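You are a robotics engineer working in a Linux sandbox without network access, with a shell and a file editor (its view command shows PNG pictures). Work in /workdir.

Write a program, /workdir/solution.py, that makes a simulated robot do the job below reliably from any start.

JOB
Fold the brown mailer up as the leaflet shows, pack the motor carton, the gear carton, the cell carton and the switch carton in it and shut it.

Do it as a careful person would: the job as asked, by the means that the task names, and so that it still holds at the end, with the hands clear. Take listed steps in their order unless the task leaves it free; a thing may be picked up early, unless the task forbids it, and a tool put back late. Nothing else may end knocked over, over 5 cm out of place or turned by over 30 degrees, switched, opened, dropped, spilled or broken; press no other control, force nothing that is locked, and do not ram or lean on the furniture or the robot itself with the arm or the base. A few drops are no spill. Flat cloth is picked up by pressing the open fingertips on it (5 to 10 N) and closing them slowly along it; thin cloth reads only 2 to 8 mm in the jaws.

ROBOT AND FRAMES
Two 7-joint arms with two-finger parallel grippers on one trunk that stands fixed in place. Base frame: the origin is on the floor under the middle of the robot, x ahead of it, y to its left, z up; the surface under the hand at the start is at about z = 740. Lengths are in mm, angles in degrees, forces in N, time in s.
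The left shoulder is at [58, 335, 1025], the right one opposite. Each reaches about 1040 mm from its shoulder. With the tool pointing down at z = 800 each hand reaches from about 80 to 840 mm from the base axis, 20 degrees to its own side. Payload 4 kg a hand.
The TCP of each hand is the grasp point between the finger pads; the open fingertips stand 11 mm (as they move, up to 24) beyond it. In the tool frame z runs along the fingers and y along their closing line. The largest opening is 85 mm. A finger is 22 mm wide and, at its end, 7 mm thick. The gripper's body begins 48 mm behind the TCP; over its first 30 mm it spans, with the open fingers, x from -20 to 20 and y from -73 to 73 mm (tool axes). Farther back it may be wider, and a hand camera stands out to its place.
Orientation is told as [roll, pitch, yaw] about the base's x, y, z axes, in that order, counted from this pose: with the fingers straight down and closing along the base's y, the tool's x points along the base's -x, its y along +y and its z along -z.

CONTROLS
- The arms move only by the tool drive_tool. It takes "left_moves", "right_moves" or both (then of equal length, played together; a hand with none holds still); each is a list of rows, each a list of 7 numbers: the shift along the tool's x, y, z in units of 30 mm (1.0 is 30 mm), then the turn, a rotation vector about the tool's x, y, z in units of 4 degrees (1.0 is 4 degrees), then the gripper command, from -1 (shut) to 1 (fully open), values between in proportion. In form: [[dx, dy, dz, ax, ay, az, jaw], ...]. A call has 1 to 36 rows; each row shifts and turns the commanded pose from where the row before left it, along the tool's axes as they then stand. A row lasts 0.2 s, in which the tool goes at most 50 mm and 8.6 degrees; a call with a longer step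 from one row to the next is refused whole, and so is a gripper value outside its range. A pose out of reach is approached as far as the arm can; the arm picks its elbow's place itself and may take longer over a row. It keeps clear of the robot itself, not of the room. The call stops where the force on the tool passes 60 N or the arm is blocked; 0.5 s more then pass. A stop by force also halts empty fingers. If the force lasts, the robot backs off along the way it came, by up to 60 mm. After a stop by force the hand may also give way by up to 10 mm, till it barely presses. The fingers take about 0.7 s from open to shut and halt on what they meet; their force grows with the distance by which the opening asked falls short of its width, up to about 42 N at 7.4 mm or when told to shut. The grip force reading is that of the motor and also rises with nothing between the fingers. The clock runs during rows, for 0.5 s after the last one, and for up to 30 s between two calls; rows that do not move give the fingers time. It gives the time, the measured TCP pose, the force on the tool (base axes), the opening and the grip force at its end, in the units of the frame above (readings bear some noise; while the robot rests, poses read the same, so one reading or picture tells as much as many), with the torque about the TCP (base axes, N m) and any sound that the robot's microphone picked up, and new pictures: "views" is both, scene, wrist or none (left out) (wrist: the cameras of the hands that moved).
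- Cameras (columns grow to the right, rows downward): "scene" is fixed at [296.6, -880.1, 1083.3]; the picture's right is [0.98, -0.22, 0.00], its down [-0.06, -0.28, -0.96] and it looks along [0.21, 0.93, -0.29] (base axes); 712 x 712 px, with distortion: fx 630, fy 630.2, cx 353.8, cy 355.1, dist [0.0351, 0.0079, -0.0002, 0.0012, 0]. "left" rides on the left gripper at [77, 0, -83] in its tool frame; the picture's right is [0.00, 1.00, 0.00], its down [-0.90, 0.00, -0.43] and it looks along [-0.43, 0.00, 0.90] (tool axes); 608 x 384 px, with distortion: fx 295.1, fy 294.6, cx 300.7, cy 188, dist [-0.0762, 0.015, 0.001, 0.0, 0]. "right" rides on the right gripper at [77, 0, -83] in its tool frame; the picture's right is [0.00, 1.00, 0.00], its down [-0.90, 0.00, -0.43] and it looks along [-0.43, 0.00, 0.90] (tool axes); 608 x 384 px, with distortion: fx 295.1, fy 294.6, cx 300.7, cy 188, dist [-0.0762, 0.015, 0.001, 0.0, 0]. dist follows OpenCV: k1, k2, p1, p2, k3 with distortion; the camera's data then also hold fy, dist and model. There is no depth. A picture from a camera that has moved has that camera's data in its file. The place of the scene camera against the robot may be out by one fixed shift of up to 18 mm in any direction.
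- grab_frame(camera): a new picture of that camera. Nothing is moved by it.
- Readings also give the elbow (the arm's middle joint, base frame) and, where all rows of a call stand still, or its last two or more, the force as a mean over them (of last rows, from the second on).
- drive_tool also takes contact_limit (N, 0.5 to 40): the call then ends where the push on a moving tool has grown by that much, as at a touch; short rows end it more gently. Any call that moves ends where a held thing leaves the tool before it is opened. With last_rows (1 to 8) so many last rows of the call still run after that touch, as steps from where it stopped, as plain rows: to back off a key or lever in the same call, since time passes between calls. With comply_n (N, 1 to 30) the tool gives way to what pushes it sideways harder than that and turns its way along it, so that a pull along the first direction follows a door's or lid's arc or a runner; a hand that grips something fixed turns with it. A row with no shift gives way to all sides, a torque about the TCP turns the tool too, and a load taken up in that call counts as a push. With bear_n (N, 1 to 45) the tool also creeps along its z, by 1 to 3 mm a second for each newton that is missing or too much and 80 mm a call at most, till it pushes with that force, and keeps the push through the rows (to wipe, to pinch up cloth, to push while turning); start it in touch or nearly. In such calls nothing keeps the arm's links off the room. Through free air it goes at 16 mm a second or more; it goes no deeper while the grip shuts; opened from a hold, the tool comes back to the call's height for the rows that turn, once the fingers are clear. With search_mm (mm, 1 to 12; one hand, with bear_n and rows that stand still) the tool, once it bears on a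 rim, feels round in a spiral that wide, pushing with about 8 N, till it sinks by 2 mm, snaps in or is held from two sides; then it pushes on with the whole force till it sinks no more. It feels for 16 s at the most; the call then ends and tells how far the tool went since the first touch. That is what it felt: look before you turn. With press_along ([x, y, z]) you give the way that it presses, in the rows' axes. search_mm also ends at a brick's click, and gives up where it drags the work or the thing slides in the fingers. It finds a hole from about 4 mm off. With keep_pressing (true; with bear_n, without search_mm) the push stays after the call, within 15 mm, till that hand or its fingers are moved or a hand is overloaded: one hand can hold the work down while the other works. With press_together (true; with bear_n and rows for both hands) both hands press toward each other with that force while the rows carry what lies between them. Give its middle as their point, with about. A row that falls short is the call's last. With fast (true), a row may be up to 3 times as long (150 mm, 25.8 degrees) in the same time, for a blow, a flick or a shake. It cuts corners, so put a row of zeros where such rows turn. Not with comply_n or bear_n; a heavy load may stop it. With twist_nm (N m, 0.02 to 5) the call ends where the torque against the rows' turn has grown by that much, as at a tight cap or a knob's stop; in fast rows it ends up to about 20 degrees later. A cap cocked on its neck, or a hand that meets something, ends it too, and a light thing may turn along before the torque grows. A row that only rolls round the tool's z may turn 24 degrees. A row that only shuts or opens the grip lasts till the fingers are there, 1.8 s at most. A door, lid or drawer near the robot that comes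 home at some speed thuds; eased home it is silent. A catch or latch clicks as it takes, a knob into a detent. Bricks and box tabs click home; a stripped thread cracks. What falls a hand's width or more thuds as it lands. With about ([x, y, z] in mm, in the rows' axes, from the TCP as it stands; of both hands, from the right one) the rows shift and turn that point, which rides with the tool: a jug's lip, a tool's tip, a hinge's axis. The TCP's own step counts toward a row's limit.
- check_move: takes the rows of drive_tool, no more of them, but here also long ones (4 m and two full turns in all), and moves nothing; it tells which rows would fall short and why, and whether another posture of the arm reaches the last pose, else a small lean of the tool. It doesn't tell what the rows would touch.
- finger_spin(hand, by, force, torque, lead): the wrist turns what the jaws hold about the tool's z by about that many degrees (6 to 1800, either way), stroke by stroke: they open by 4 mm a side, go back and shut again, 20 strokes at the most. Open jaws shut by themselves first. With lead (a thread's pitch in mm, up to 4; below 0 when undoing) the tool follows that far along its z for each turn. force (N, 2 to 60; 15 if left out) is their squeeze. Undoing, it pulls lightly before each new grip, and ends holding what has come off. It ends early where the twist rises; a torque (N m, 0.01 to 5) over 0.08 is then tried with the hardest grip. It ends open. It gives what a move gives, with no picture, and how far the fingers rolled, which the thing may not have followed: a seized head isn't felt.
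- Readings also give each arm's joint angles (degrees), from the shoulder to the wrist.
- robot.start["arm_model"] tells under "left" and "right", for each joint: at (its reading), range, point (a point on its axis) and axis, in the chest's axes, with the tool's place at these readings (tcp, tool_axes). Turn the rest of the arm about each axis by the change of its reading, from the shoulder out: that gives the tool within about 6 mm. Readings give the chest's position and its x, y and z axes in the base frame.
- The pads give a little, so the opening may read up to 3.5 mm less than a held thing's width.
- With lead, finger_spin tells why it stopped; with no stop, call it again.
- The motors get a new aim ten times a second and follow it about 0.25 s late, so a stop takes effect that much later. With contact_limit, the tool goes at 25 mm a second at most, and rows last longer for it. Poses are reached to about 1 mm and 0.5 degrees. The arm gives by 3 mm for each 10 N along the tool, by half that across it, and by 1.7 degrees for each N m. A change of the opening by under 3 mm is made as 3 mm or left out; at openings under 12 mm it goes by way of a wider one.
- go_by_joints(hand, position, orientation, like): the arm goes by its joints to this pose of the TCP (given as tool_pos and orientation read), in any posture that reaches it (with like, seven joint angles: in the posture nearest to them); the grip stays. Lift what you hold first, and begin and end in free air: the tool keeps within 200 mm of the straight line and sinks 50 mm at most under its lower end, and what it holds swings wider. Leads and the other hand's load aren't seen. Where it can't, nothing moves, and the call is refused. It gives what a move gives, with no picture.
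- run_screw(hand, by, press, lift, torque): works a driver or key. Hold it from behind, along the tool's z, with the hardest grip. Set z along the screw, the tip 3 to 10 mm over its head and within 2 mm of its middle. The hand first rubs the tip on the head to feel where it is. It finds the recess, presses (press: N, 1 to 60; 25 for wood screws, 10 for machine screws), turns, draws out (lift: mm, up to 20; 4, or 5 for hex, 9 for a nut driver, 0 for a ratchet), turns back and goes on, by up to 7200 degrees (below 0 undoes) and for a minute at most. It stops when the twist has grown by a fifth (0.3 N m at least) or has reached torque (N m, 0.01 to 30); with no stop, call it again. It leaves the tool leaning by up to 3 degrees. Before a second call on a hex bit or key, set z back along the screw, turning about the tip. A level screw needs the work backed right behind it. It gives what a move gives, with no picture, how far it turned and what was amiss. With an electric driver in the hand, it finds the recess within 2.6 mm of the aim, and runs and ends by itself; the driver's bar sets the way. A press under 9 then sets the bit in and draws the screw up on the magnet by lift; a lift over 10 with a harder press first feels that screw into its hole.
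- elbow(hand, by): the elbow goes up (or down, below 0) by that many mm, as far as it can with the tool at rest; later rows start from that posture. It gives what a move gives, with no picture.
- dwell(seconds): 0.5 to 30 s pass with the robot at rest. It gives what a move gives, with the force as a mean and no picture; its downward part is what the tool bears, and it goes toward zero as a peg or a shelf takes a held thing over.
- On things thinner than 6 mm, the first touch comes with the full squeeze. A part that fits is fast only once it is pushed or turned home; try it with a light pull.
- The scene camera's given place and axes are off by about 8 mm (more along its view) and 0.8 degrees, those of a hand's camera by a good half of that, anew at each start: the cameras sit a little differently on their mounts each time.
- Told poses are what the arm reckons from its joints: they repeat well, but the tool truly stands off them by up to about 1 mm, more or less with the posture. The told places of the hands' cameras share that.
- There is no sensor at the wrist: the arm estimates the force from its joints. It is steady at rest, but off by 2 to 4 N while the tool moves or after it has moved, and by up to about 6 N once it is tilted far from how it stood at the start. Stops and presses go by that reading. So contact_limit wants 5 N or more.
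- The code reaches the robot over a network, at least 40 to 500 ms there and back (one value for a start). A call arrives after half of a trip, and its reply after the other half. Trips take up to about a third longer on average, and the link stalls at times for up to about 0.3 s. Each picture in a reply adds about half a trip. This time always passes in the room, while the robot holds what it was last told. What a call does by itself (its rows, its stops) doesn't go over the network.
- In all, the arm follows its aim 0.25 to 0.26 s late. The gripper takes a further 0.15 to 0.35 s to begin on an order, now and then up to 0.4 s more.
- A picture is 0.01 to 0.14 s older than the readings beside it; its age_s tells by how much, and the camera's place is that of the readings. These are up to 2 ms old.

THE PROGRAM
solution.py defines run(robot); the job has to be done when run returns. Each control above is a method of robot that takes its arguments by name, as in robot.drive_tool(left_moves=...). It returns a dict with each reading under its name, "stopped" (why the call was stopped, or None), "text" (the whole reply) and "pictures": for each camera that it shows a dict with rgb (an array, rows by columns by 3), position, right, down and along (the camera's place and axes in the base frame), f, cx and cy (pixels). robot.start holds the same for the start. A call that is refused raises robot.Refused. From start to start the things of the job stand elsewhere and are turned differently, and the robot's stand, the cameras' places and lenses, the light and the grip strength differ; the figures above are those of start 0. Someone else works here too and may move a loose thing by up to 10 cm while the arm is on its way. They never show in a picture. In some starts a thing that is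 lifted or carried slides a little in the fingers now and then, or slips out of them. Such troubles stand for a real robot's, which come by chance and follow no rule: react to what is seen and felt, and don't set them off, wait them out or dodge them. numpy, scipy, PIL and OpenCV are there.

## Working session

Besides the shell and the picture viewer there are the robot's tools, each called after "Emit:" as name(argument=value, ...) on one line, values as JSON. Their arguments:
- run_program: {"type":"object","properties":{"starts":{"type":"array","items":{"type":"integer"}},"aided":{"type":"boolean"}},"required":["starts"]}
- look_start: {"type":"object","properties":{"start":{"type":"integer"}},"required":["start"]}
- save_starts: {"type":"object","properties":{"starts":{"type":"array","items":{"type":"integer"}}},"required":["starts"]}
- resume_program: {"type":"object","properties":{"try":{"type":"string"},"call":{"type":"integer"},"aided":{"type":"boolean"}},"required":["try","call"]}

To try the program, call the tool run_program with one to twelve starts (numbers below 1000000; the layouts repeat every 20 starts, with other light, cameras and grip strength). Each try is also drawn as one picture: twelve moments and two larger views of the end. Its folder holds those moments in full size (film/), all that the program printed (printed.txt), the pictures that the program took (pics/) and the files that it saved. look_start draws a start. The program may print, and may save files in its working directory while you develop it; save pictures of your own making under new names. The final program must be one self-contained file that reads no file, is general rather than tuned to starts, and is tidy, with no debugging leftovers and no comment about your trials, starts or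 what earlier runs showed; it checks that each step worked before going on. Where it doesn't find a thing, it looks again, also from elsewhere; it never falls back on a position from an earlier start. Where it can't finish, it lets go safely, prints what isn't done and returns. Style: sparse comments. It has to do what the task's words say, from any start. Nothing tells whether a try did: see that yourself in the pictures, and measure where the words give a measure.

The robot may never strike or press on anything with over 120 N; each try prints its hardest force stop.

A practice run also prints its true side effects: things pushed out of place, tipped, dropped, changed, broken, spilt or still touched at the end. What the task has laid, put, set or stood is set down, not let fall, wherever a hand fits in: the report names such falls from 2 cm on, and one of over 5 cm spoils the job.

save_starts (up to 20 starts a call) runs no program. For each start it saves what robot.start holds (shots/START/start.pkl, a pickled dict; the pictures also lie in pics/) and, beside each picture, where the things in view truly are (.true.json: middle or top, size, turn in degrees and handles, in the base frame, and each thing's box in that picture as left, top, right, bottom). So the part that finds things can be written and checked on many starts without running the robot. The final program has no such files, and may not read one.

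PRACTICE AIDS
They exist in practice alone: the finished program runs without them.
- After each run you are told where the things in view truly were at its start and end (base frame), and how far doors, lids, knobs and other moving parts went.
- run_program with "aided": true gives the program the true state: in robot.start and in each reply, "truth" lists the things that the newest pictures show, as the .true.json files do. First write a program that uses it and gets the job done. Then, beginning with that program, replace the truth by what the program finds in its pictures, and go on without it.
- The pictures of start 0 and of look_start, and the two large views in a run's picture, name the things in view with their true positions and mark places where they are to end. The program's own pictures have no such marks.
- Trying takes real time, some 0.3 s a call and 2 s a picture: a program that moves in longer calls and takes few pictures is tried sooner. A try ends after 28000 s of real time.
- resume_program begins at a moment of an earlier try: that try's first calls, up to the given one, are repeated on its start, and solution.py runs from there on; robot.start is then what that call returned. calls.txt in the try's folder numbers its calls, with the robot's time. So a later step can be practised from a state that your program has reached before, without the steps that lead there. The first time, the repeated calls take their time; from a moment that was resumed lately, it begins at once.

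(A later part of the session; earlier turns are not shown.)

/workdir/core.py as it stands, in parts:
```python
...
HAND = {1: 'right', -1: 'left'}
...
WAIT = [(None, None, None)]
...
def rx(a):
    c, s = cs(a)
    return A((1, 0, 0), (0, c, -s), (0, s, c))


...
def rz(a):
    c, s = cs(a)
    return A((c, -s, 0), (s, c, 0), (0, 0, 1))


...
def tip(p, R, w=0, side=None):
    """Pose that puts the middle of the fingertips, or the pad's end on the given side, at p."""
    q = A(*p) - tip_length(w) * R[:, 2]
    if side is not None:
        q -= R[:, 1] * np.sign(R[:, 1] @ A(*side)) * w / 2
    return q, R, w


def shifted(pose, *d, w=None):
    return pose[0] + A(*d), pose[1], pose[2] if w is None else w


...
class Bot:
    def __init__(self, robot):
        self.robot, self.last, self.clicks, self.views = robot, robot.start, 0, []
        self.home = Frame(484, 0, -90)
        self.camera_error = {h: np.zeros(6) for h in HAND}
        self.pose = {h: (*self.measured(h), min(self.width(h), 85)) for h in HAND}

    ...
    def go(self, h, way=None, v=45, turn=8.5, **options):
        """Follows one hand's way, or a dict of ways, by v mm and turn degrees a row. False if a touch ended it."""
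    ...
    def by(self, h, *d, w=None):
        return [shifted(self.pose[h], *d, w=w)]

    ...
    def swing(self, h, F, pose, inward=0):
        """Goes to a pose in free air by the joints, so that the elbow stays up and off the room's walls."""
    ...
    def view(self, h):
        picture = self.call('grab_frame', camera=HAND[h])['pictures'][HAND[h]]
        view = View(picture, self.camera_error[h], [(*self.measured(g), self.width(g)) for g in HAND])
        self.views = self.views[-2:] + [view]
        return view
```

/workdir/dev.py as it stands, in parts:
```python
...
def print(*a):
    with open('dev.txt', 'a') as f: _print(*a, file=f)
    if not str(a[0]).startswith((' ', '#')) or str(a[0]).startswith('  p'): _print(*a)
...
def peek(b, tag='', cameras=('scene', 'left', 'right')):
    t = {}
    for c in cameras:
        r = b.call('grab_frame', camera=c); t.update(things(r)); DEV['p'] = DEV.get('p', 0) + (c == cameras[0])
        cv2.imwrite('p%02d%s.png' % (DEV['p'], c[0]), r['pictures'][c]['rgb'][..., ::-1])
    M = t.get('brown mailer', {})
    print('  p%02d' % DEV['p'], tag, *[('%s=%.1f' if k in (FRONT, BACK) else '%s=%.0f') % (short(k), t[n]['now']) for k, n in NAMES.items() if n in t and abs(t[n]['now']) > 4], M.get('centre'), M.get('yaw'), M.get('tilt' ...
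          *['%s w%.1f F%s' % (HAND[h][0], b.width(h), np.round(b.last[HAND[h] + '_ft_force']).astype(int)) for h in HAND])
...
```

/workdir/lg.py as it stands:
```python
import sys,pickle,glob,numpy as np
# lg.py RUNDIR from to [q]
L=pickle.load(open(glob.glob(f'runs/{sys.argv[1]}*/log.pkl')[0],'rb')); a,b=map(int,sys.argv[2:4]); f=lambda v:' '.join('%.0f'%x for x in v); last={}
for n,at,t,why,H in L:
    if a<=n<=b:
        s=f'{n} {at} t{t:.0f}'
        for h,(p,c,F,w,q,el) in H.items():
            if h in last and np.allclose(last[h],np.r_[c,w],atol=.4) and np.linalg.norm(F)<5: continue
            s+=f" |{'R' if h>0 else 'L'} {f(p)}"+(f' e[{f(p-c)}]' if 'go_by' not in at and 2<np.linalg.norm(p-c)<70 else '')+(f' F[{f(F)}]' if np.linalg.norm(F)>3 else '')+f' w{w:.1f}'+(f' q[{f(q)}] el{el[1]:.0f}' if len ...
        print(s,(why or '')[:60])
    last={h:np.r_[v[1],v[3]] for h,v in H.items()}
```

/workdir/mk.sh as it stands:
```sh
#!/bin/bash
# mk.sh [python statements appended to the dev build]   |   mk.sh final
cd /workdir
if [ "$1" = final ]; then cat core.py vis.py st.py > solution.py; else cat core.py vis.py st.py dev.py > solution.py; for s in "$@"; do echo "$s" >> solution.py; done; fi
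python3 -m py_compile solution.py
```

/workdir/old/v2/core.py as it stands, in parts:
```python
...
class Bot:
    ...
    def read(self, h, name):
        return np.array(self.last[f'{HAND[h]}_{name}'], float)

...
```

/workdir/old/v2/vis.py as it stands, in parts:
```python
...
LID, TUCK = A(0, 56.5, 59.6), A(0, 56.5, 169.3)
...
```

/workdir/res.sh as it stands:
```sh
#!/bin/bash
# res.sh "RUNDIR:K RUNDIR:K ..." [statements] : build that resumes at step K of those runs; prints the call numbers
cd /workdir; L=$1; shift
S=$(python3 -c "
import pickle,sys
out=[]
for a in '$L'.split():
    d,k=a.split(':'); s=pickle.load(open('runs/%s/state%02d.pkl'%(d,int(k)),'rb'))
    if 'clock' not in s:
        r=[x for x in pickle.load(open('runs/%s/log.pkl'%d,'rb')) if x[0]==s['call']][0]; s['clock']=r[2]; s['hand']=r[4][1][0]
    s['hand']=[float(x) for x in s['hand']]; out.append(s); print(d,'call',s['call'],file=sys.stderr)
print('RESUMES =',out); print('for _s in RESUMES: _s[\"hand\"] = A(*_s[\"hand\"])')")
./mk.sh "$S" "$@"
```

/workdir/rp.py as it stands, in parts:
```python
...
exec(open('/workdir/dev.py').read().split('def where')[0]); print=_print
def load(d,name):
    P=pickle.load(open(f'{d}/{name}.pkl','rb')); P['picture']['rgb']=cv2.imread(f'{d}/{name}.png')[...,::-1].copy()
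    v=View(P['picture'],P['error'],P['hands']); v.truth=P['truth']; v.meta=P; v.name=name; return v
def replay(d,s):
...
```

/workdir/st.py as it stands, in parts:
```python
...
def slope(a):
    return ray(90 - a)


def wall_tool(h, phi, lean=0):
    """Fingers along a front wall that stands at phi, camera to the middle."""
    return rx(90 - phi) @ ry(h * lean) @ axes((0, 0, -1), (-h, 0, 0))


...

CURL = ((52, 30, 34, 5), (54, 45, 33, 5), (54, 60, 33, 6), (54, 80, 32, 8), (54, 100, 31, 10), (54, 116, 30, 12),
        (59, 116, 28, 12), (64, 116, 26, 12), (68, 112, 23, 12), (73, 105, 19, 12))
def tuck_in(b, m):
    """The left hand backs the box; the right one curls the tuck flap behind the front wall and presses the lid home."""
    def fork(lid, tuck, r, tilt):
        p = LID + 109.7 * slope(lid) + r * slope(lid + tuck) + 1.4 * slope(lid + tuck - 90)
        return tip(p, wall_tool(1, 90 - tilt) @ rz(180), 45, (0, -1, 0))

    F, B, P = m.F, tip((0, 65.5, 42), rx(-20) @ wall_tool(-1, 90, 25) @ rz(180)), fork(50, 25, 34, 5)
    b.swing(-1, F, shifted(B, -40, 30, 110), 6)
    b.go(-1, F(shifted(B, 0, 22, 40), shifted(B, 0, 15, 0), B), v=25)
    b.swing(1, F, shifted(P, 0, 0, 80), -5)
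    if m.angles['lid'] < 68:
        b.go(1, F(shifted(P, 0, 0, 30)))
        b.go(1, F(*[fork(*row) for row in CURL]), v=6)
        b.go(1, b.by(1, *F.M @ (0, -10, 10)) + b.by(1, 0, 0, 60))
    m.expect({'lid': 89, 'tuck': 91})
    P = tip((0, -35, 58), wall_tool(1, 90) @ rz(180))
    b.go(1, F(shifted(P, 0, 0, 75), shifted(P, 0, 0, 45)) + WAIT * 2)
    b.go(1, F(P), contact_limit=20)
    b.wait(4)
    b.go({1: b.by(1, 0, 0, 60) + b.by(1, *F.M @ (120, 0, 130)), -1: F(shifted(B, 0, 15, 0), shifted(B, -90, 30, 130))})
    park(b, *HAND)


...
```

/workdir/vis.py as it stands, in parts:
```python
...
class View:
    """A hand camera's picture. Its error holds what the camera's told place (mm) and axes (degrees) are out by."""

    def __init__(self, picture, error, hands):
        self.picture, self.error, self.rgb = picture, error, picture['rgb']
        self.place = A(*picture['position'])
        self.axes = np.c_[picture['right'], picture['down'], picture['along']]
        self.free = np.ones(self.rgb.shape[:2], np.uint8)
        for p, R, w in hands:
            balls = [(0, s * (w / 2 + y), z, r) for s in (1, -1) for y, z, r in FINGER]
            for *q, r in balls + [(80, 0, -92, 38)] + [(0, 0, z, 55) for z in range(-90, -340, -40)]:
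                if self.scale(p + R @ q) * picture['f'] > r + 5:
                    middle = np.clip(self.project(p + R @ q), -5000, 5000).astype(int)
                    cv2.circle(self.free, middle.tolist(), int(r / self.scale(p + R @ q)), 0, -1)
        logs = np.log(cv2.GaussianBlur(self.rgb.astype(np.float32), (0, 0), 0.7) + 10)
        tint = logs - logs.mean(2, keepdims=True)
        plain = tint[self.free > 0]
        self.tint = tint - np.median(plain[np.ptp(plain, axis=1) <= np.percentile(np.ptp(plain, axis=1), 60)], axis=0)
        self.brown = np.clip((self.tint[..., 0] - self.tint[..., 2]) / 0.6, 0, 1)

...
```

View /workdir/w/m.png

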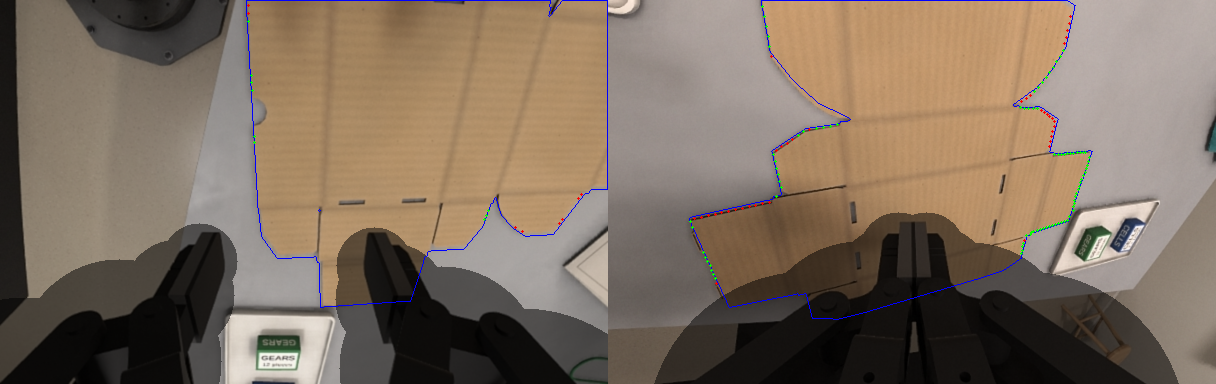

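```bash
cd /workdir; cat > w/cast.py <<'E'
import sys; sys.path.insert(0,'/workdir')
from rp import *
for d in sorted(glob.glob('/workdir/runs/04[67]_*')):
    C={1:[],-1:[]}
    for f in sorted(glob.glob(d+'/v0*.pkl'))[:30]:
        v=load(d,os.path.basename(f)[:-4]); logs=np.log(cv2.GaussianBlur(v.rgb.astype(np.float32),(0,0),0.7)+10); t=logs-logs.mean(2,keepdims=True); c=(t-v.tint)[0,0]; C[v.meta['h']].append((c[0]-c[2])*100)
    print(d[-7:], ' | '.join(' '.join('%.0f'%x for x in C[h][:12]) for h in C))
E
python3 w/cast.py; python3 lg.py 047_start61 285 305 | cut -c1-200; for s in 60 62 64 68; do echo $s; python3 lg.py 047_start$s 270 330 | grep tuck_in | sed -n 5,9p | cut -c1-160; done
```

```text
start51 -2 1 -1 1 -1 -1 -1 -1 -1 -1 -1 -2 | -1 -0 -2 -2 -0 -0 -0 -2 -1 -1 -1 -1
start52 -3 -2 -2 -2 -2 -2 -2 -2 -2 -2 -2 -2 | -2 -2 -3 -3 -2 -2 -2 -3 -3 -2 -2 -3
start53 -5 -4 -9 -9 -6 -6 -6 -7 -6 -6 -3 -3 | -3 -3 -4 -5 -4 -4 -4 -4 -4 -3 -3 1
start55 -2 -6 -11 -1 -6 -6 -6 -7 -7 -7 -5 -7 | -3 -3 -5 -5 -3 -3 -3 -4 -4 2 1 -4
start56 -4 -2 -3 8 -3 -3 -3 -3 -3 -3 -3 -3 | 3 3 2 2 3 3 3 2 2 3 2 2
start57 9 12 10 14 11 11 11 10 11 11 11 9 | 8 9 7 6 8 8 8 7 7 8 9 8
start58 -2 -1 -2 8 -1 -1 -1 -1 -2 -2 -2 -2 | 1 4 1 1 3 3 3 1 1 2 1 1
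start59 10 10 11 12 11 13 12 12 11 11 11 11 | 9 9 9 10 8 8 9 10 9 9 9 9
start66 -1 0 -0 7 0 0 0 -0 -0 -0 -0 -0 | 3 3 1 2 3 3 3 2 2 2 3 2
start67 -7 -6 -7 -7 -5 -5 -5 -5 -5 -5 -5 -3 | -2 -6 -7 -5 -6 -6 -6 -6 -6 -0 0 -7
start60 1 3 1 1 3 3 3 2 2 2 2 1 | -1 -1 -2 3 -1 -1 -1 -2 -2 -1 -1 -1
start61 -4 -9 -10 -5 -9 -9 -9 -9 -9 -9 -9 -5 | 8 8 7 7 9 9 9 7 8 8 9 8
start62 -2 -8 -9 -2 -8 -8 -8 -8 -8 -8 -8 -4 | 1 2 1 1 2 3 3 1 1 1 1 1
start63 2 3 2 2 3 3 3 3 2 2 2 2 | 1 1 -0 0 1 1 1 0 0 0 0 -0
start64 -2 0 -1 -1 -1 -1 -1 -1 -1 -1 -1 -2 | -2 -2 -3 -3 -2 -2 -2 -3 -3 -2 -2 -3
start65 10 12 11 15 12 12 12 11 11 11 11 10 | 13 13 11 12 13 13 13 12 12 13 13 12
start68 -2 -0 -2 -2 -0 -1 -1 -1 -1 -1 -1 -2 | 1 2 0 7 2 2 2 1 1 1 2 1
start69 -4 -3 -4 -3 -3 -3 -3 -3 -3 -3 -4 -3 | -2 -2 -2 -2 -2 -2 -2 -2 -2 -2 -2 -2
start70 4 6 4 17 5 17 5 17 5 | 10 10 10 9 10 9 10 9 10
start73 2 4 3 4 3 3 3 3 3 3 3 2 | 4 5 4 4 4 4 4 4 4 4 4 4
start74 1 2 1 10 3 2 2 2 2 2 2 1 | 0 1 -1 -1 0 1 1 -0 -0 -0 0 -0
start79 1 2 1 3 2 2 2 2 1 1 1 1 | -3 -5 -5 -6 -5 -5 -5 -4 -4 0 1 -6
285 look:537 t796 |R 464 -275 1060 w0.0 |L 464 347 1060 w0.0 
286 tuck_in:987 t807 
287 tuck_in:988 t809 |L 547 46 803 F[-2 0 -2] w0.0 
288 tuck_in:989 t822 
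289 tuck_in:991 t824 |R 434 38 934 w44.7 
290 tuck_in:992 t830 |R 444 38 846 e[3 0 7] F[2 -2 12] w47.6 
291 tuck_in:993 t831 |R 440 38 898 w44.5 stopped in row 3 (right hand): the held thing left the tool;
292 tuck_in:993 t832 |L 547 46 804 w0.0 
293 tuck_in:996 t834 |R 439 38 868 w0.0 
294 tuck_in:997 t836 |R 438 38 828 e[-1 -0 6] F[-3 -3 12] w0.0 
295 tuck_in:998 t841 |R 438 38 828 e[-1 0 5] F[-3 -3 12] w0.0 
296 tuck_in:999 t844 |R 438 -82 952 w0.0 |L 577 136 932 w0.0 
297 tuck_in:1000 t856 
298 tuck_in:1000 t866 |R 464 -275 1060 w0.0 
299 look:537 t870 |R 483 -122 1042 w85.3 |L 482 197 1042 w85.3 
302 look:537 t874 |R 464 -275 1060 w0.0 |L 464 346 1061 F[-2 -2 -3] w0.0 
303 shut:1005 t880 |R 457 -180 856 F[0 1 5] w0.0 
305 shut:1007 t886 |R 464 -274 1059 w0.0 
60
289 tuck_in:992 t850 |R 443 -1 842 e[2 -0 3] F[0 -1 6] w46.9 
290 tuck_in:993 t851 |R 439 -1 887 e[-2 -0 -12] w44.9 stopped in row 3 (right hand): the held thing left the tool;
291 tuck_in:993 t852 
292 tuck_in:996 t854 |R 439 -0 867 w0.0 
293 tuck_in:997 t857 |R 439 -1 824 w0.0 
62
290 tuck_in:992 t780 |R 444 26 842 e[2 1 3] F[-1 0 4] w46.1 
291 tuck_in:993 t781 |R 440 25 888 e[-2 -1 -11] w44.9 stopped in row 3 (right hand): the held thing left the tool;
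292 tuck_in:993 t782 
293 tuck_in:996 t783 |R 440 26 868 w0.0 
294 tuck_in:997 t786 |R 440 26 822 w0.0 
64
289 tuck_in:992 t858 |R 443 65 841 e[2 1 2] F[-2 -1 6] w46.0 
290 tuck_in:993 t860 |R 442 64 899 w44.9 
291 tuck_in:996 t862 |R 440 65 866 w0.0 
292 tuck_in:997 t864 |R 439 65 823 F[-1 1 4] w0.0 
293 tuck_in:998 t869 
68
289 tuck_in:992 t798 |R 440 -45 841 e[2 0 2] F[2 1 3] w46.7 
290 tuck_in:993 t800 |R 436 -45 888 e[-3 0 -11] w44.7 stopped in row 3 (right hand): the held thing left the tool;
291 tuck_in:993 t800 |L 545 -32 803 w0.0 
292 tuck_in:996 t802 |R 437 -45 868 w0.0 
293 tuck_in:997 t804 |R 436 -45 828 e[-0 0 6] F[-1 -2 14] w0.0 
```

```bash
cd /workdir; python3 - <<'E'
def sub(f, *pairs):
    s=open(f).read()
    for a,b in pairs:
        assert s.count(a)==1,(f,a,s.count(a))
        s=s.replace(a,b)
    open(f,'w').write(s)
sub('core.py',
("""        self.camera_error = {h: np.zeros(6) for h in HAND}
""","""        self.camera_error, self.casts = {h: np.zeros(6) for h in HAND}, {h: [] for h in HAND}
"""),
("View(picture, self.camera_error[h], [","View(picture, self.camera_error[h], self.casts[h], ["))
sub('vis.py',
('''    """A hand camera's picture. Its error holds what the camera's told place (mm) and axes (degrees) are out by."""

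    def __init__(self, picture, error, hands):
''','''    """A hand camera's picture. Its error holds what the camera's told place (mm) and axes (degrees) are out by,
    and casts gathers the colour casts of that camera's pictures."""

    def __init__(self, picture, error, casts, hands):
'''),
("""        self.tint = tint - np.median(plain[np.ptp(plain, axis=1) <= np.percentile(np.ptp(plain, axis=1), 60)], axis=0)
""","""        casts.append(np.median(plain[np.ptp(plain, axis=1) <= np.percentile(np.ptp(plain, axis=1), 60)], axis=0))
        self.tint = tint - np.median(casts, axis=0)
"""))
sub('rp.py',("v=View(P['picture'],P['error'],P['hands'])","v=View(P['picture'],P['error'],casts(d,P['h'],name),P['hands'])"),
("def load(d,name):","""_C={}
def casts(d,h,name):
    if (d,h) not in _C:
        _C[d,h]=[]
        for f in sorted(glob.glob(d+'/v*.pkl'))[:6]:
            P=pickle.load(open(f,'rb')); P['picture']['rgb']=cv2.imread(f[:-3]+'png')[...,::-1].copy()
            if P['h']==h: View(P['picture'],P['error'],_C[d,h],P['hands'])
    return list(_C[d,h])
def load(d,name):"""))
E
python3 rp.py 047_start70/007 047_start70/011 047_start70/015; sed -n '/^#10/,$p' runs/047_start68/dev.txt | cut -c1-220; for d in runs/04[67]_*; do echo -n "${d:14} "; grep -A1 "^#11" $d/dev.txt | tail -1 | cut -c1-120; done
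cat > t.py <<'E'
def tuck_in(b, m):
    def fork(lid, tuck, r, tilt):
        p = LID + 109.7 * slope(lid) + r * slope(lid + tuck) + 1.4 * slope(lid + tuck - 90)
        return tip(p, wall_tool(1, 90 - tilt) @ rz(180), 45, (0, -1, 0))

    F, B, P = m.F, tip((0, 65.5, 42), rx(-20) @ wall_tool(-1, 90, 25) @ rz(180)), fork(50, 25, 34, 5)
    b.swing(-1, F, shifted(B, -40, 30, 110), 6)
    b.go(-1, F(shifted(B, 0, 22, 40), shifted(B, 0, 15, 0), B), v=25)
    b.swing(1, F, shifted(P, 0, 0, 80), -5)
    b.go(1, F(shifted(P, 0, 0, 30)))
    for row in CURL:
        b.go(1, F(fork(*row)), v=6)
        peek(b, str(row), ('scene', 'right'))
    raise Enough
E
./res.sh "047_start61:12 047_start68:12" "$(cat t.py)"
```

```text
047_start70/s007 crease_walls ag 0.80 err [0.2 0.4] 1.5 
047_start70/s011 crease_walls ag 0.79 err [-0.2  0.5] 1.5 
047_start70/s015 crease_walls ag 0.81 err [0.1 0.3] 1.5 
#10 crease_flaps call 245 t 640.3
  v043 483 -45 -89.2 ag 0.97 err [-0.3 -0.2] 0.8 tilt 0 l=1/-0 tf=33/34 rlw=60/60 llw=59/60
#11 wings_in call 270 t 722.6
  v045 472 -45 -88.9 ag 0.90 err [-2.3 -0.7] 0.1 tilt 0 tf=32/35 l=47/44 rlw=89/88 llw=87/88
#12 tuck_in call 284 t 763.9
  v047 469 -45 -88.5 ag 0.95 err [-2.3 -0.1] 0.5 tilt 0 rlw=91/88 llw=86/88 l=63/60 tf=45/46
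  v047 470 -45 -88.2 ag 0.92 err [-1.3  0.2] 0.8 tilt 0 rlw=94/88 llw=79/88 l=62/60 tf=43/46
  v050 468 -45 -87.7 ag 0.95 err [-1.4 -0.3] 0.3 tilt 0 rlw=94/89 llw=79/89 l=79 tf=90
  v050 468 -45 -87.7 ag 0.95 err [-1.2 -0.2] 0.3 tilt 0 rlw=94/89 llw=75/89 l=86/90 tf=88/89
The mailer is folded, packed and shut.
51   v045 472 -26 -91.8 ag 0.92 err [-2.7  0.6] -0.8 tilt 0 tf=34/35 l=47/44 rlw=88/88 llw=88/88
52   v045 476 48 -90.5 ag 0.93 err [-1.5  1.4] 0.5 tilt 0 tf=31/35 l=46/44 rlw=87/88 llw=86/88
53   v049 473 5 -90.5 ag 0.91 err [-1.8  0.6] 0.5 tilt 0 tf=37/35 l=48/45 rlw=90/88 llw=88/88
55   v051 473 77 -90.1 ag 0.89 err [-1.3  0.9] -0.1 tilt 0 tf=35/35 l=46/45 rlw=88/88 llw=88/88
56   v045 473 42 -89.9 ag 0.87 err [-1.1  0.2] 0.1 tilt 0 tf=34/35 l=47/44 rlw=89/88 llw=87/88
57   v045 474 45 -89.5 ag 0.93 err [-2. -0.] -0.5 tilt 0 tf=34/35 l=47/45 rlw=89/88 llw=85/88
58   v046 474 -45 -90.1 ag 0.83 err [-0.8  0.6] -0.1 tilt 0 tf=34/34 l=47/46 rlw=88/88 llw=87/88
59   v049 473 -45 -90.5 ag 0.93 err [-1.5  1.3] -0.5 tilt 0 tf=35/35 l=49/46 rlw=90/88 llw=87/88
66   v045 475 75 -90.4 ag 0.87 err [-0.2  1.1] 0.6 tilt 0 tf=33/35 l=49/47 rlw=87/88 llw=88/88
67   v045 474 -42 -89.4 ag 0.89 err [-2.7 -0.7] 0.6 tilt 0 tf=34/35 l=51/49 rlw=87/88 llw=87/88
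60   v045 474 0 -88.7 ag 0.88 err [-0.8  0. ] 0.3 tilt 0 tf=33/36 l=46/44 rlw=88/88 llw=86/88
61   v045 474 38 -90.6 ag 0.89 err [-2.4  0.6] -0.6 tilt 0 tf=32/34 l=48/46 rlw=87/88 llw=87/88
62   v045 475 27 -87.9 ag 0.86 err [ 0.4 -2.1] 1.1 tilt 0 tf=33/35 l=46/45 rlw=88/88 llw=86/88
63   v045 475 -26 -89.0 ag 0.88 err [-1.3 -0.4] 1.0 tilt 0 tf=34/35 l=46/44 rlw=86/88 llw=88/88
64   v045 474 65 -89.1 ag 0.92 err [-1.1 -1.1] 0.9 tilt 0 tf=36/36 l=48/45 rlw=89/88 llw=87/88
65   v045 474 -49 -87.7 ag 0.85 err [-2.1 -0.7] 0.3 tilt 0 tf=30/35 l=45/44 rlw=88/88 llw=85/88
68   v045 472 -45 -88.9 ag 0.90 err [-2.3 -0.7] 0.1 tilt 0 tf=32/35 l=47/44 rlw=89/88 llw=87/88
69   v052 472 75 -91.5 ag 0.92 err [-2.9  0.7] -0.5 tilt 0 tf=33/35 l=47/45 rlw=89/88 llw=86/88
70 73   v045 474 5 -90.2 ag 0.92 err [-2.8 -0.4] -0.2 tilt 0 tf=35/35 l=51/48 rlw=87/88 llw=86/88
74   v045 473 -48 -89.3 ag 0.80 err [-2.6 -0.8] -0.3 tilt 0 tf=33/35 l=48/47 rlw=88/88 llw=87/88
79   v045 474 -49 -87.3 ag 0.92 err [-1.1 -1.8] 0.7 tilt 0 tf=35/35 l=48/46 rlw=89/88 llw=86/88047_start61 call 285
047_start68 call 284
```

Emit:
resume_program(try="047_start61", call=285, aided=true)

```text
start 61: the program ran to its end; ended at 844 s after 34 calls; force stops 0; side effects: kit mailer lid is still touched; kit mailer flap is still touched; kit mailer back is still touched; picture: runs/048_start61/film.png
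truly, at the start (base frame, mm): brown mailer middle [527.0, -27.0, 741.0], turned -115.0 degrees; motor carton middle [521.0, 388.0, 755.0], turned -96.0 degrees; brown mailer inside top [531.0, -28.0, 743.0], turned -115.0 degrees; gear carton middle [513.0, -403.0, 754.0], turned 161.0 degrees; cell carton middle [542.0, -320.0, 753.0], turned 156.0 degrees; switch carton middle [609.0, 385.0, 753.0], turned -92.0 degrees; brown mailer right back ear middle [557.0, -162.0, 741.0], turned to 0.0 degrees (shut 90.0, open 0.0); brown mailer right wall top middle [464.0, -162.0, 741.0], turned to 0.0 degrees (shut 90.0, open 0.0); brown mailer right outer wall middle [477.0, -133.0, 741.0], turned to -0.0 degrees (shut 90.0, open 0.0); brown mailer right inner wall middle [450.0, -191.0, 741.0], turned to 0.0 degrees (shut 90.0, open 0.0); brown mailer right lid wing middle [640.0, -188.0, 741.0], turned to 0.0 degrees (shut 90.0, open 0.0); brown mailer right front ear middle [404.0, -90.0, 741.0], turned to -0.0 degrees (shut 90.0, open 0.0); brown mailer back wall middle [605.0, -63.0, 741.0], turned to -0.0 degrees (shut 90.0, open 0.0); white kit tray middle [528.0, -361.0, 745.0], turned 161.0 degrees; brown mailer lid middle [681.0, -98.0, 741.0], turned to -0.0 degrees (shut 90.0, open 0.0); brown mailer front wall middle [450.0, 10.0, 741.0], turned to 0.0 degrees (shut 90.0, open 0.0)
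truly, at the end (base frame, mm): brown mailer middle [475.0, 37.0, 741.0], turned -90.0 degrees; motor carton middle [495.0, 93.0, 754.0], turned -180.0 degrees; brown mailer inside top [479.0, 37.0, 743.0], turned -90.0 degrees; cell carton middle [444.0, 38.0, 752.0], turned -90.0 degrees; switch carton middle [493.0, 39.0, 752.0], turned 180.0 degrees; brown mailer tuck flap middle [425.0, 37.0, 818.0], turned to 104.5 degrees (shut 90.0, open 0.0); brown mailer back wall middle [530.0, 37.0, 771.0], turned to 91.3 degrees (shut 90.0, open 0.0); brown mailer lid middle [479.0, 37.0, 822.0], turned to 64.9 degrees (shut 90.0, open 0.0); brown mailer front wall middle [418.0, 37.0, 770.0], turned to 90.0 degrees (shut 90.0, open 0.0); brown mailer left lid wing middle [470.0, 115.0, 803.0], turned to 88.3 degrees (shut 90.0, open 0.0); brown mailer left back ear middle [506.0, 122.0, 769.0], turned to 89.5 degrees (shut 90.0, open 0.0); brown mailer right lid wing middle [470.0, -41.0, 803.0], turned to 88.3 degrees (shut 90.0, open 0.0); brown mailer left wall top middle [475.0, 122.0, 799.0], turned to 91.0 degrees (shut 90.0, open 0.0); brown mailer right wall top middle [474.0, -48.0, 800.0], turned to 88.6 degrees (shut 90.0, open 0.0); brown mailer left inner wall middle [475.0, 118.0, 771.0], turned to 88.3 degrees (shut 90.0, open 0.0); brown mailer right back ear middle [505.0, -48.0, 769.0], turned to 89.5 degrees (shut 90.0, open 0.0)
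truly, parts that move: brown mailer right back ear turns from 90 (shut) to 0 (open) degrees: 0 at the start, -1.6 to 131.9 on the way, 89.5 at the end; brown mailer right wall top turns from 90 (shut) to 0 (open) degrees: 0 at the start, 0 to 99 on the way, 88.6 at the end; brown mailer right outer wall turns from 90 (shut) to 0 (open) degrees: -0 at the start, -2.6 to 93.3 on the way, 89.5 at the end; brown mailer right inner wall turns from 90 (shut) to 0 (open) degrees: 0 at the start, 0 to 100.9 on the way, 90.7 at the end; brown mailer right lid wing turns from 90 (shut) to 0 (open) degrees: 0 at the start, -2.2 to 118.8 on the way, 88.3 at the end; brown mailer right front ear turns from 90 (shut) to 0 (open) degrees: -0 at the start, -0 to 144.8 on the way, 89.5 at the end; brown mailer back wall turns from 90 (shut) to 0 (open) degrees: -0 at the start, -0 to 138.9 on the way, 91.3 at the end; brown mailer lid turns from 90 (shut) to 0 (open) degrees: -0 at the start, -9.1 to 64.9 on the way, 64.9 at the end
  p01 (52, 30, 34, 5) bw=91.3 l=46 tf=45 rlw=88 rbe=90 rwt=89 llw=88 lbe=90 low=90 lwt=91 liw=88 [474.0, 37.0, 741.0] -90.0  r w44.7 F[-1 -1  1] l w0.0 F[-2 -1 -1]
  p02 (54, 45, 33, 5) fw=90.0 bw=91.3 l=49 tf=55 rlw=88 rbe=90 llw=88 lbe=90 low=90 lwt=91 liw=88 [474.0, 37.0, 741.0] -90.0  r w45.2 F[-1 -1  1] l w0.0 F[-2 -1 -1]
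  p03 (54, 60, 33, 6) fw=90.0 bw=91.2 l=51 tf=61 rlw=88 rbe=90 llw=88 lbe=90 low=90 lwt=91 liw=88 [474.0, 37.0, 741.0] -90.0  r w45.5 F[-2 -2  2] l w0.0 F[-1 -1 -1]
  p04 (54, 80, 32, 8) fw=90.0 bw=91.2 l=52 tf=75 rlw=88 rbe=90 llw=88 lbe=90 low=90 lwt=91 liw=88 [474.0, 37.0, 741.0] -90.0  r w46.0 F[-3  0  2] l w0.0 F[ 0 -1 -1]
  p05 (54, 100, 31, 10) fw=90.0 bw=91.1 l=52 tf=94 rlw=88 rbe=90 llw=88 lbe=90 low=90 lwt=91 liw=88 [475.0, 37.0, 741.0] -90.0  r w46.0 F[-5 -2  2] l w0.0 F[ 2 -1  0]
  p06 (54, 116, 30, 12) fw=90.0 bw=91.0 l=51 tf=110 rlw=88 rbe=90 rwt=89 llw=88 lbe=90 lwt=91 liw=88 [475.0, 37.0, 741.0] -90.0  r w46.0 F[-4 -1  2] l w0.0 F[ 2 -2  0]
  p07 (59, 116, 28, 12) fw=90.0 bw=91.0 l=55 tf=110 rlw=88 rbe=90 rwt=89 llw=88 lbe=90 lwt=91 liw=88 [475.0, 37.0, 741.0] -90.0  r w45.5 F[-3 -1  3] l w0.0 F[ 2 -2  0]
  p08 (64, 116, 26, 12) fw=90.0 bw=91.0 l=58 tf=110 rlw=88 rbe=90 rwt=89 llw=88 lbe=90 lwt=91 liw=88 [475.0, 37.0, 741.0] -90.0  r w46.0 F[-2 -2  3] l w0.0 F[ 2 -2  0]
  p09 (68, 112, 23, 12) fw=90.0 bw=91.2 l=60 tf=108 rlw=88 rbe=90 rwt=89 llw=88 lbe=90 lwt=91 liw=88 [475.0, 37.0, 741.0] -90.0  r w47.3 F[-1 -1  4] l w0.0 F[ 2 -2  0]
  p10 (73, 105, 19, 12) fw=90.0 bw=91.3 l=65 tf=104 rlw=88 rbe=90 rwt=89 llw=88 lbe=90 lwt=91 liw=88 [475.0, 37.0, 741.0] -90.0  r w47.6 F[ 0 -2  5] l w0.0 F[ 2 -2  0]
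end t 843.3 calls 319 clicks 0
```

```bash
cd /workdir; python3 - <<'E'
s=open('st.py').read()
a=s.index('CURL = ('); e=s.index('\n\n\ndef tuck_in')
s=s[:a]+'''CURL = ((52, 30, 34, 5), (54, 45, 33, 5), (54, 60, 33, 6), (54, 80, 32, 8), (54, 100, 31, 10), (54, 118, 30, 12),
        (59, 122, 28, 12), (64, 124, 26, 12), (69, 122, 23, 12), (74, 117, 19, 12), (79, 110, 15, 12))'''+s[e:]
open('st.py','w').write(s)
E
python3 - <<'E'
s=open('/workdir/t.py').read()
s=s.replace("""    raise Enough
""","""    b.go(1, b.by(1, *F.M @ (0, -10, 10)) + b.by(1, 0, 0, 60))
    peek(b, 'released', ('scene', 'right'))
    raise Enough
""").replace("""    for row in CURL:
        b.go(1, F(fork(*row)), v=6)""","""    b.go(1, F(*[fork(*row) for row in CURL[:5]]), v=6)
    for row in CURL[5:]:
        b.go(1, F(fork(*row)), v=6)""")
open('/workdir/t.py','w').write(s)
E
./res.sh "047_start61:12 047_start68:12" "$(cat t.py)"
```

```text
047_start61 call 285
047_start68 call 284
```

Emit:
resume_program(try="047_start61", call=285, aided=true)

```text
start 61: the program ran to its end; ended at 843 s after 27 calls; force stops 0; side effects: none; picture: runs/049_start61/film.png
truly, at the start (base frame, mm): brown mailer middle [527.0, -27.0, 741.0], turned -115.0 degrees; motor carton middle [521.0, 388.0, 755.0], turned -96.0 degrees; brown mailer inside top [531.0, -28.0, 743.0], turned -115.0 degrees; gear carton middle [513.0, -403.0, 754.0], turned 161.0 degrees; cell carton middle [542.0, -320.0, 753.0], turned 156.0 degrees; switch carton middle [609.0, 385.0, 753.0], turned -92.0 degrees; brown mailer right back ear middle [557.0, -162.0, 741.0], turned to 0.0 degrees (shut 90.0, open 0.0); brown mailer right wall top middle [464.0, -162.0, 741.0], turned to 0.0 degrees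 (shut 90.0, open 0.0); brown mailer right outer wall middle [477.0, -133.0, 741.0], turned to -0.0 degrees (shut 90.0, open 0.0); brown mailer right inner wall middle [450.0, -191.0, 741.0], turned to 0.0 degrees (shut 90.0, open 0.0); brown mailer right lid wing middle [640.0, -188.0, 741.0], turned to 0.0 degrees (shut 90.0, open 0.0); brown mailer right front ear middle [404.0, -90.0, 741.0], turned to -0.0 degrees (shut 90.0, open 0.0); brown mailer back wall middle [605.0, -63.0, 741.0], turned to -0.0 degrees (shut 90.0, open 0.0); white kit tray middle [528.0, -361.0, 745.0], turned 161.0 degrees; brown mailer lid middle [681.0, -98.0, 741.0], turned to -0.0 degrees (shut 90.0, open 0.0); brown mailer front wall middle [450.0, 10.0, 741.0], turned to 0.0 degrees (shut 90.0, open 0.0)
truly, at the end (base frame, mm): brown mailer middle [469.0, 36.0, 741.0], turned -91.0 degrees; cell carton middle [438.0, 37.0, 752.0], turned -90.0 degrees; brown mailer back wall middle [525.0, 35.0, 771.0], turned to 91.3 degrees (shut 90.0, open 0.0); brown mailer lid middle [473.0, 35.0, 819.0], turned to 67.7 degrees (shut 90.0, open 0.0); brown mailer tuck flap middle [419.0, 36.0, 813.0], turned to 103.9 degrees (shut 90.0, open 0.0); brown mailer left lid wing middle [465.0, 113.0, 800.0], turned to 88.3 degrees (shut 90.0, open 0.0); brown mailer left wall top middle [470.0, 121.0, 799.0], turned to 91.0 degrees (shut 90.0, open 0.0); brown mailer left inner wall middle [470.0, 117.0, 771.0], turned to 88.3 degrees (shut 90.0, open 0.0); brown mailer left outer wall middle [470.0, 124.0, 771.0], turned to 89.5 degrees (shut 90.0, open 0.0); brown mailer right lid wing middle [464.0, -42.0, 800.0], turned to 88.3 degrees (shut 90.0, open 0.0); brown mailer right wall top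 middle [468.0, -50.0, 800.0], turned to 88.6 degrees (shut 90.0, open 0.0); brown mailer front wall middle [412.0, 36.0, 770.0], turned to 90.0 degrees (shut 90.0, open 0.0); brown mailer right inner wall middle [468.0, -46.0, 771.0], turned to 90.7 degrees (shut 90.0, open 0.0); brown mailer right outer wall middle [468.0, -53.0, 771.0], turned to 89.5 degrees (shut 90.0, open 0.0); brown mailer right front ear middle [436.0, -49.0, 769.0], turned to 89.5 degrees (shut 90.0, open 0.0); white kit tray middle [565.0, 387.0, 745.0], turned -92.0 degrees
truly, parts that move: brown mailer right back ear turns from 90 (shut) to 0 (open) degrees: 0 at the start, 0 to 0 on the way, 0 at the end; brown mailer right wall top turns from 90 (shut) to 0 (open) degrees: 0 at the start, 0 to 88.6 on the way, 88.6 at the end; brown mailer right outer wall turns from 90 (shut) to 0 (open) degrees: -0 at the start, -0 to 89.5 on the way, 89.5 at the end; brown mailer right inner wall turns from 90 (shut) to 0 (open) degrees: 0 at the start, 0 to 90.7 on the way, 90.7 at the end; brown mailer right lid wing turns from 90 (shut) to 0 (open) degrees: 0 at the start, 0 to 88.4 on the way, 88.3 at the end; brown mailer right front ear turns from 90 (shut) to 0 (open) degrees: -0 at the start, -0 to 89.5 on the way, 89.5 at the end; brown mailer back wall turns from 90 (shut) to 0 (open) degrees: -0 at the start, -0 to 91.3 on the way, 91.3 at the end; brown mailer lid turns from 90 (shut) to 0 (open) degrees: -0 at the start, -0 to 70.4 on the way, 67.7 at the end
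  p01 (54, 118, 30, 12) fw=90.0 bw=91.1 l=51 tf=111 rlw=88 rfe=90 row=90 rwt=89 riw=91 llw=88 low=90 lwt=91 liw=88 [475.0, 37.0, 741.0] -90.0  r w46.0 F[-5 -2  3] l w0.0 F[ 2  0 -1]
  p02 (59, 122, 28, 12) fw=90.0 bw=91.1 l=55 tf=115 rlw=88 rfe=90 row=90 rwt=89 riw=91 llw=88 low=90 lwt=91 liw=88 [475.0, 37.0, 741.0] -90.0  r w45.5 F[-3 -2  2] l w0.0 F[ 2  0 -1]
  p03 (64, 124, 26, 12) fw=90.0 bw=91.1 l=58 tf=115 rlw=88 rfe=90 row=90 rwt=89 riw=91 llw=88 lfe=90 low=90 lwt=91 liw=88 [475.0, 37.0, 741.0] -90.0  r w45.5 F[-2  0  3] l w0.0 F[ 2  0 -1]
  p04 (69, 122, 23, 12) fw=90.0 bw=91.2 l=60 tf=114 rlw=88 rfe=90 row=90 rwt=89 riw=91 llw=88 lfe=90 low=90 lwt=91 liw=88 [475.0, 37.0, 741.0] -90.0  r w46.8 F[-3 -2  5] l w0.0 F[ 2  0 -1]
  p05 (74, 117, 19, 12) fw=90.0 bw=91.3 l=66 tf=111 rlw=88 rfe=90 row=90 rwt=89 riw=91 llw=88 lfe=90 low=90 lwt=91 liw=88 [474.0, 37.0, 741.0] -90.0  r w47.3 F[-1  0  4] l w0.0 F[ 0  0 -1]
  p06 (79, 110, 15, 12) fw=90.0 bw=91.3 l=70 tf=108 rlw=88 rfe=90 row=90 rwt=89 riw=91 llw=88 lfe=90 low=90 lwt=91 liw=88 [474.0, 37.0, 741.0] -90.0  r w47.6 F[ 1 -2  4] l w0.0 F[0 0 0]
  p07 released fw=90.0 bw=91.3 l=68 tf=104 rlw=88 rfe=90 row=90 rwt=89 riw=91 llw=88 lfe=90 low=90 lwt=91 liw=88 [469.0, 36.0, 741.0] -91.0  r w44.5 F[ 1 -2  0] l w0.0 F[-2  0  0]
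end t 841.9 calls 312 clicks 0
```

```bash
cd /workdir; python3 - <<'E'
s=open('st.py').read()
a="        b.go(1, b.by(1, *F.M @ (0, -10, 10)) + b.by(1, 0, 0, 60))\n"
assert a in s
s=s.replace(a,"        b.go(1, b.by(1, 0, 0, 3, w=58) + WAIT * 2 + b.by(1, 0, 0, 60, w=58))\n")
open('st.py','w').write(s)
E
sed -n '/^#6/,/^#7/p' runs/047_start69/dev.txt | cut -c1-200; C=$(grep "^#6" runs/047_start69/dev.txt | awk '{print $4}'); python3 lg.py 047_start69 $C $((C+10)) | cut -c1-200; python3 - <<'E'
import pickle,glob
for f in sorted(glob.glob('/workdir/runs/047_start69/v0*.pkl'))[17:28]:
    d=pickle.load(open(f,'rb')); print(f[-8:],d['call'],{k:(v['centre'],v['yaw']) for k,v in d['truth'].items() if 'motor' in k or 'switch' in k})
E
./res.sh "047_start61:12" "RESUMES[0].update(F=(471,37,-90.9),call=302); RESUMES[0]['angles'].update(lid=62,tuck=43); PEEK=('tuck_in',); TRIES=1"
```

```text
#6 packmotor call 145 t 442.6
  v019 motor [325. 411.] mf 0.3 [-1.5 -1.3] 0
  v020 motor [303. 443.] mf 0.3 [-3.6 -0.5] 0
  v021 motor [304. 441.] mf 0.2 [-3.2 -1.9] 0
  STOP 154 pack:874 stopped in row 1 (left hand): the force on the tool changed by as much as was as
packing the motor carton: the fingers touched something
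  v022 486 76 -90.2 ag 0.99 err [-1.   0.4] -0.2 tilt 0 l=-1/-1
  v021 motor [304. 441.] mf 0.2 [-3.2 -1.9] 0
  v022 motor none
  v023 motor none
  v024 motor none
  v025 motor [305. 446.] mf 0.6 [-2.1  3.1] 0
  v026 motor [306. 441.] mf 0.4 [-1.4 -1.6] -1
  v027 motor [304. 441.] mf 0.2 [-3.5 -2.2] 0
  v028 486 77 -90.7 ag 0.99 err [-0.8  0.7] -0.7 tilt 0 l=-1/-1
  STOP 183 pack:886 stopped in row 2 (left hand): the force on the tool changed by as much as was as
  v030 486 76 -90.3 ag 0.99 err [-0.8  0.2] -0.3 tilt 0 l=-1/-1
  v029 motor [508. 132.] mf 0.4 [2.4 1.2] -2
   motor [-55.  19.  14.] -180
#7 packgear call 194 t 525.8
145 look:537 t443 |R 464 -235 1060 w0.0 |L 464 385 1060 w0.0 
146 pack:863 t448 
147 pack:865 t450 |L 330 412 893 w62.1 
149 pack:865 t451 |L 330 413 814 w62.1 
151 pack:865 t452 |L 308 445 814 w62.1 
153 pack:873 t453 |L 309 444 808 w62.1 
154 pack:874 t455 |L 309 444 783 e[-0 0 9] w62.1 stopped in row 1 (left hand): the force on the tool changed 
155 loosen:1017 t457 |R 463 -235 1110 w20.0 |L 309 444 783 w62.1 
v018.pkl 144 {'motor carton': ([327.0, 412.0, 755.0], 23.0)}
v019.pkl 148 {'motor carton': ([327.0, 412.0, 755.0], 23.0), 'switch carton': ([287.0, 490.0, 753.0], 27.0)}
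v020.pkl 150 {'motor carton': ([307.0, 443.0, 755.0], 26.0), 'switch carton': ([287.0, 490.0, 753.0], 27.0)}
v021.pkl 152 {'motor carton': ([307.0, 443.0, 755.0], 26.0), 'switch carton': ([287.0, 490.0, 753.0], 27.0)}
v022.pkl 162 {'motor carton': ([307.0, 443.0, 755.0], 26.0), 'switch carton': ([287.0, 491.0, 753.0], 28.0)}
v023.pkl 163 {'motor carton': ([307.0, 443.0, 755.0], 26.0)}
v024.pkl 166 {'motor carton': ([307.0, 443.0, 755.0], 26.0)}
v025.pkl 167 {'motor carton': ([307.0, 443.0, 755.0], 26.0), 'switch carton': ([287.0, 491.0, 753.0], 28.0)}
v026.pkl 171 {'motor carton': ([307.0, 443.0, 755.0], 26.0), 'switch carton': ([287.0, 491.0, 753.0], 28.0)}
v027.pkl 173 {'motor carton': ([307.0, 443.0, 755.0], 26.0), 'switch carton': ([287.0, 491.0, 753.0], 28.0)}
v028.pkl 179 {'motor carton': ([475.0, 355.0, 793.0], -160.0), 'switch carton': ([283.0, 497.0, 753.0], 27.0)}047_start61 call 285
```

Emit:
resume_program(try="047_start61", call=302, aided=true)

```text
start 61: the program ran to its end; ended at 970 s after 40 calls; force stops 0; side effects: none; picture: runs/050_start61/film.png
truly, at the start (base frame, mm): brown mailer middle [527.0, -27.0, 741.0], turned -115.0 degrees; motor carton middle [521.0, 388.0, 755.0], turned -96.0 degrees; brown mailer inside top [531.0, -28.0, 743.0], turned -115.0 degrees; gear carton middle [513.0, -403.0, 754.0], turned 161.0 degrees; cell carton middle [542.0, -320.0, 753.0], turned 156.0 degrees; switch carton middle [609.0, 385.0, 753.0], turned -92.0 degrees; brown mailer right back ear middle [557.0, -162.0, 741.0], turned to 0.0 degrees (shut 90.0, open 0.0); brown mailer right wall top middle [464.0, -162.0, 741.0], turned to 0.0 degrees (shut 90.0, open 0.0); brown mailer right outer wall middle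 [477.0, -133.0, 741.0], turned to -0.0 degrees (shut 90.0, open 0.0); brown mailer right inner wall middle [450.0, -191.0, 741.0], turned to 0.0 degrees (shut 90.0, open 0.0); brown mailer right lid wing middle [640.0, -188.0, 741.0], turned to 0.0 degrees (shut 90.0, open 0.0); brown mailer right front ear middle [404.0, -90.0, 741.0], turned to -0.0 degrees (shut 90.0, open 0.0); brown mailer back wall middle [605.0, -63.0, 741.0], turned to -0.0 degrees (shut 90.0, open 0.0); white kit tray middle [528.0, -361.0, 745.0], turned 161.0 degrees; brown mailer lid middle [681.0, -98.0, 741.0], turned to -0.0 degrees (shut 90.0, open 0.0); brown mailer front wall middle [450.0, 10.0, 741.0], turned to 0.0 degrees (shut 90.0, open 0.0)
truly, at the end (base frame, mm): white kit tray middle [528.0, -361.0, 745.0], turned 161.0 degrees; white kit tray middle [565.0, 387.0, 745.0], turned -92.0 degrees; brown mailer right wall top middle [470.0, -49.0, 800.0], turned to 88.6 degrees (shut 90.0, open 0.0); brown mailer left wall top middle [470.0, 122.0, 799.0], turned to 91.0 degrees (shut 90.0, open 0.0); brown mailer left outer wall middle [470.0, 125.0, 771.0], turned to 89.5 degrees (shut 90.0, open 0.0); brown mailer right outer wall middle [470.0, -52.0, 771.0], turned to 89.5 degrees (shut 90.0, open 0.0); brown mailer left lid wing middle [471.0, 114.0, 777.0], turned to 88.9 degrees (shut 90.0, open 0.0); brown mailer right lid wing middle [470.0, -41.0, 777.0], turned to 88.9 degrees (shut 90.0, open 0.0); brown mailer right inner wall middle [470.0, -45.0, 771.0], turned to 90.7 degrees (shut 90.0, open 0.0); brown mailer left inner wall middle [470.0, 118.0, 771.0], turned to 88.3 degrees (shut 90.0, open 0.0); brown mailer lid middle [471.0, 36.0, 798.0], turned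 to 90.6 degrees (shut 90.0, open 0.0); brown mailer tuck flap middle [416.0, 37.0, 772.0], turned to 89.0 degrees (shut 90.0, open 0.0); red lead middle [703.0, 500.0, 743.0]; brown mailer front wall middle [413.0, 37.0, 770.0], turned to 89.8 degrees (shut 90.0, open 0.0); brown mailer back wall middle [526.0, 36.0, 771.0], turned to 90.6 degrees (shut 90.0, open 0.0)
truly, parts that move: brown mailer right back ear turns from 90 (shut) to 0 (open) degrees: 0 at the start, 0 to 0 on the way, 0 at the end; brown mailer right wall top turns from 90 (shut) to 0 (open) degrees: 0 at the start, 0 to 88.6 on the way, 88.6 at the end; brown mailer right outer wall turns from 90 (shut) to 0 (open) degrees: -0 at the start, -0 to 89.5 on the way, 89.5 at the end; brown mailer right inner wall turns from 90 (shut) to 0 (open) degrees: 0 at the start, 0 to 90.7 on the way, 90.7 at the end; brown mailer right lid wing turns from 90 (shut) to 0 (open) degrees: 0 at the start, 0 to 88.9 on the way, 88.9 at the end; brown mailer right front ear turns from 90 (shut) to 0 (open) degrees: -0 at the start, -0 to 89.5 on the way, 89.5 at the end; brown mailer back wall turns from 90 (shut) to 0 (open) degrees: -0 at the start, -0 to 91.3 on the way, 90.6 at the end; brown mailer lid turns from 90 (shut) to 0 (open) degrees: -0 at the start, -0 to 90.6 on the way, 90.6 at the end
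  p01 tuck_in:990 fw=91.0 bw=91.3 l=60 tf=44 rlw=88 row=90 rwt=89 llw=88 lbe=90 low=90 lwt=91 liw=88 [471.0, 36.0, 741.0] -91.0  r w0.0 F[ 0 -1  0] l w0.0 F[-1  0 -2]
  p02 tuck_in:993 fw=90.9 bw=91.3 l=60 tf=44 rlw=88 row=90 rwt=89 riw=91 llw=88 lbe=90 low=90 lwt=91 liw=88 [471.0, 36.0, 741.0] -91.0  r w44.7 F[ 0 -1  0] l w0.0 F[ 0  0 -2]
  p03 tuck_in:994 fw=90.3 bw=90.7 l=75 tf=101 rlw=88 rfe=90 row=90 rwt=89 riw=91 llw=88 lbe=90 lfe=90 low=90 lwt=91 liw=88 [472.0, 37.0, 741.0] -90.0  r w45.5 F[-2  0  4] l w0.0 F[ 2  0 -1]
  p04 tuck_in:995 fw=90.2 bw=90.7 l=75 tf=101 rlw=88 row=90 rwt=89 riw=91 llw=88 lbe=90 lfe=90 low=90 lwt=91 liw=88 [470.0, 36.0, 741.0] -90.0  r w58.5 F[ 0 -1  0] l w0.0 F[ 0 -1  0]
  p05 tuck_in:998 fw=90.1 bw=90.7 l=75 tf=101 rlw=88 rfe=90 row=90 rwt=89 riw=91 llw=88 lbe=90 lfe=90 low=90 lwt=91 liw=88 [470.0, 36.0, 741.0] -90.0  r w0.0 F[0 0 1] l w0.0 F[-2 -1  0]
  p06 tuck_in:999 fw=89.8 bw=90.6 l=90 tf=89 rlw=89 rfe=90 row=90 rwt=89 riw=91 llw=89 lbe=90 low=90 lwt=91 liw=88 [470.0, 36.0, 741.0] -90.0  r w0.0 F[ 0 -3  3] l w0.0 F[-2 -1  0]
  p07 tuck_in:1001 fw=89.8 bw=90.6 l=91 tf=89 rlw=89 rfe=90 row=90 rwt=89 riw=91 llw=89 lbe=90 low=90 lwt=91 liw=88 [470.0, 36.0, 741.0] -90.0  r w0.0 F[ 0 -1  0] l w0.0 F[-3 -1 -2]
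The mailer is folded, packed and shut.
end t 970.2 calls 342 clicks 0
```

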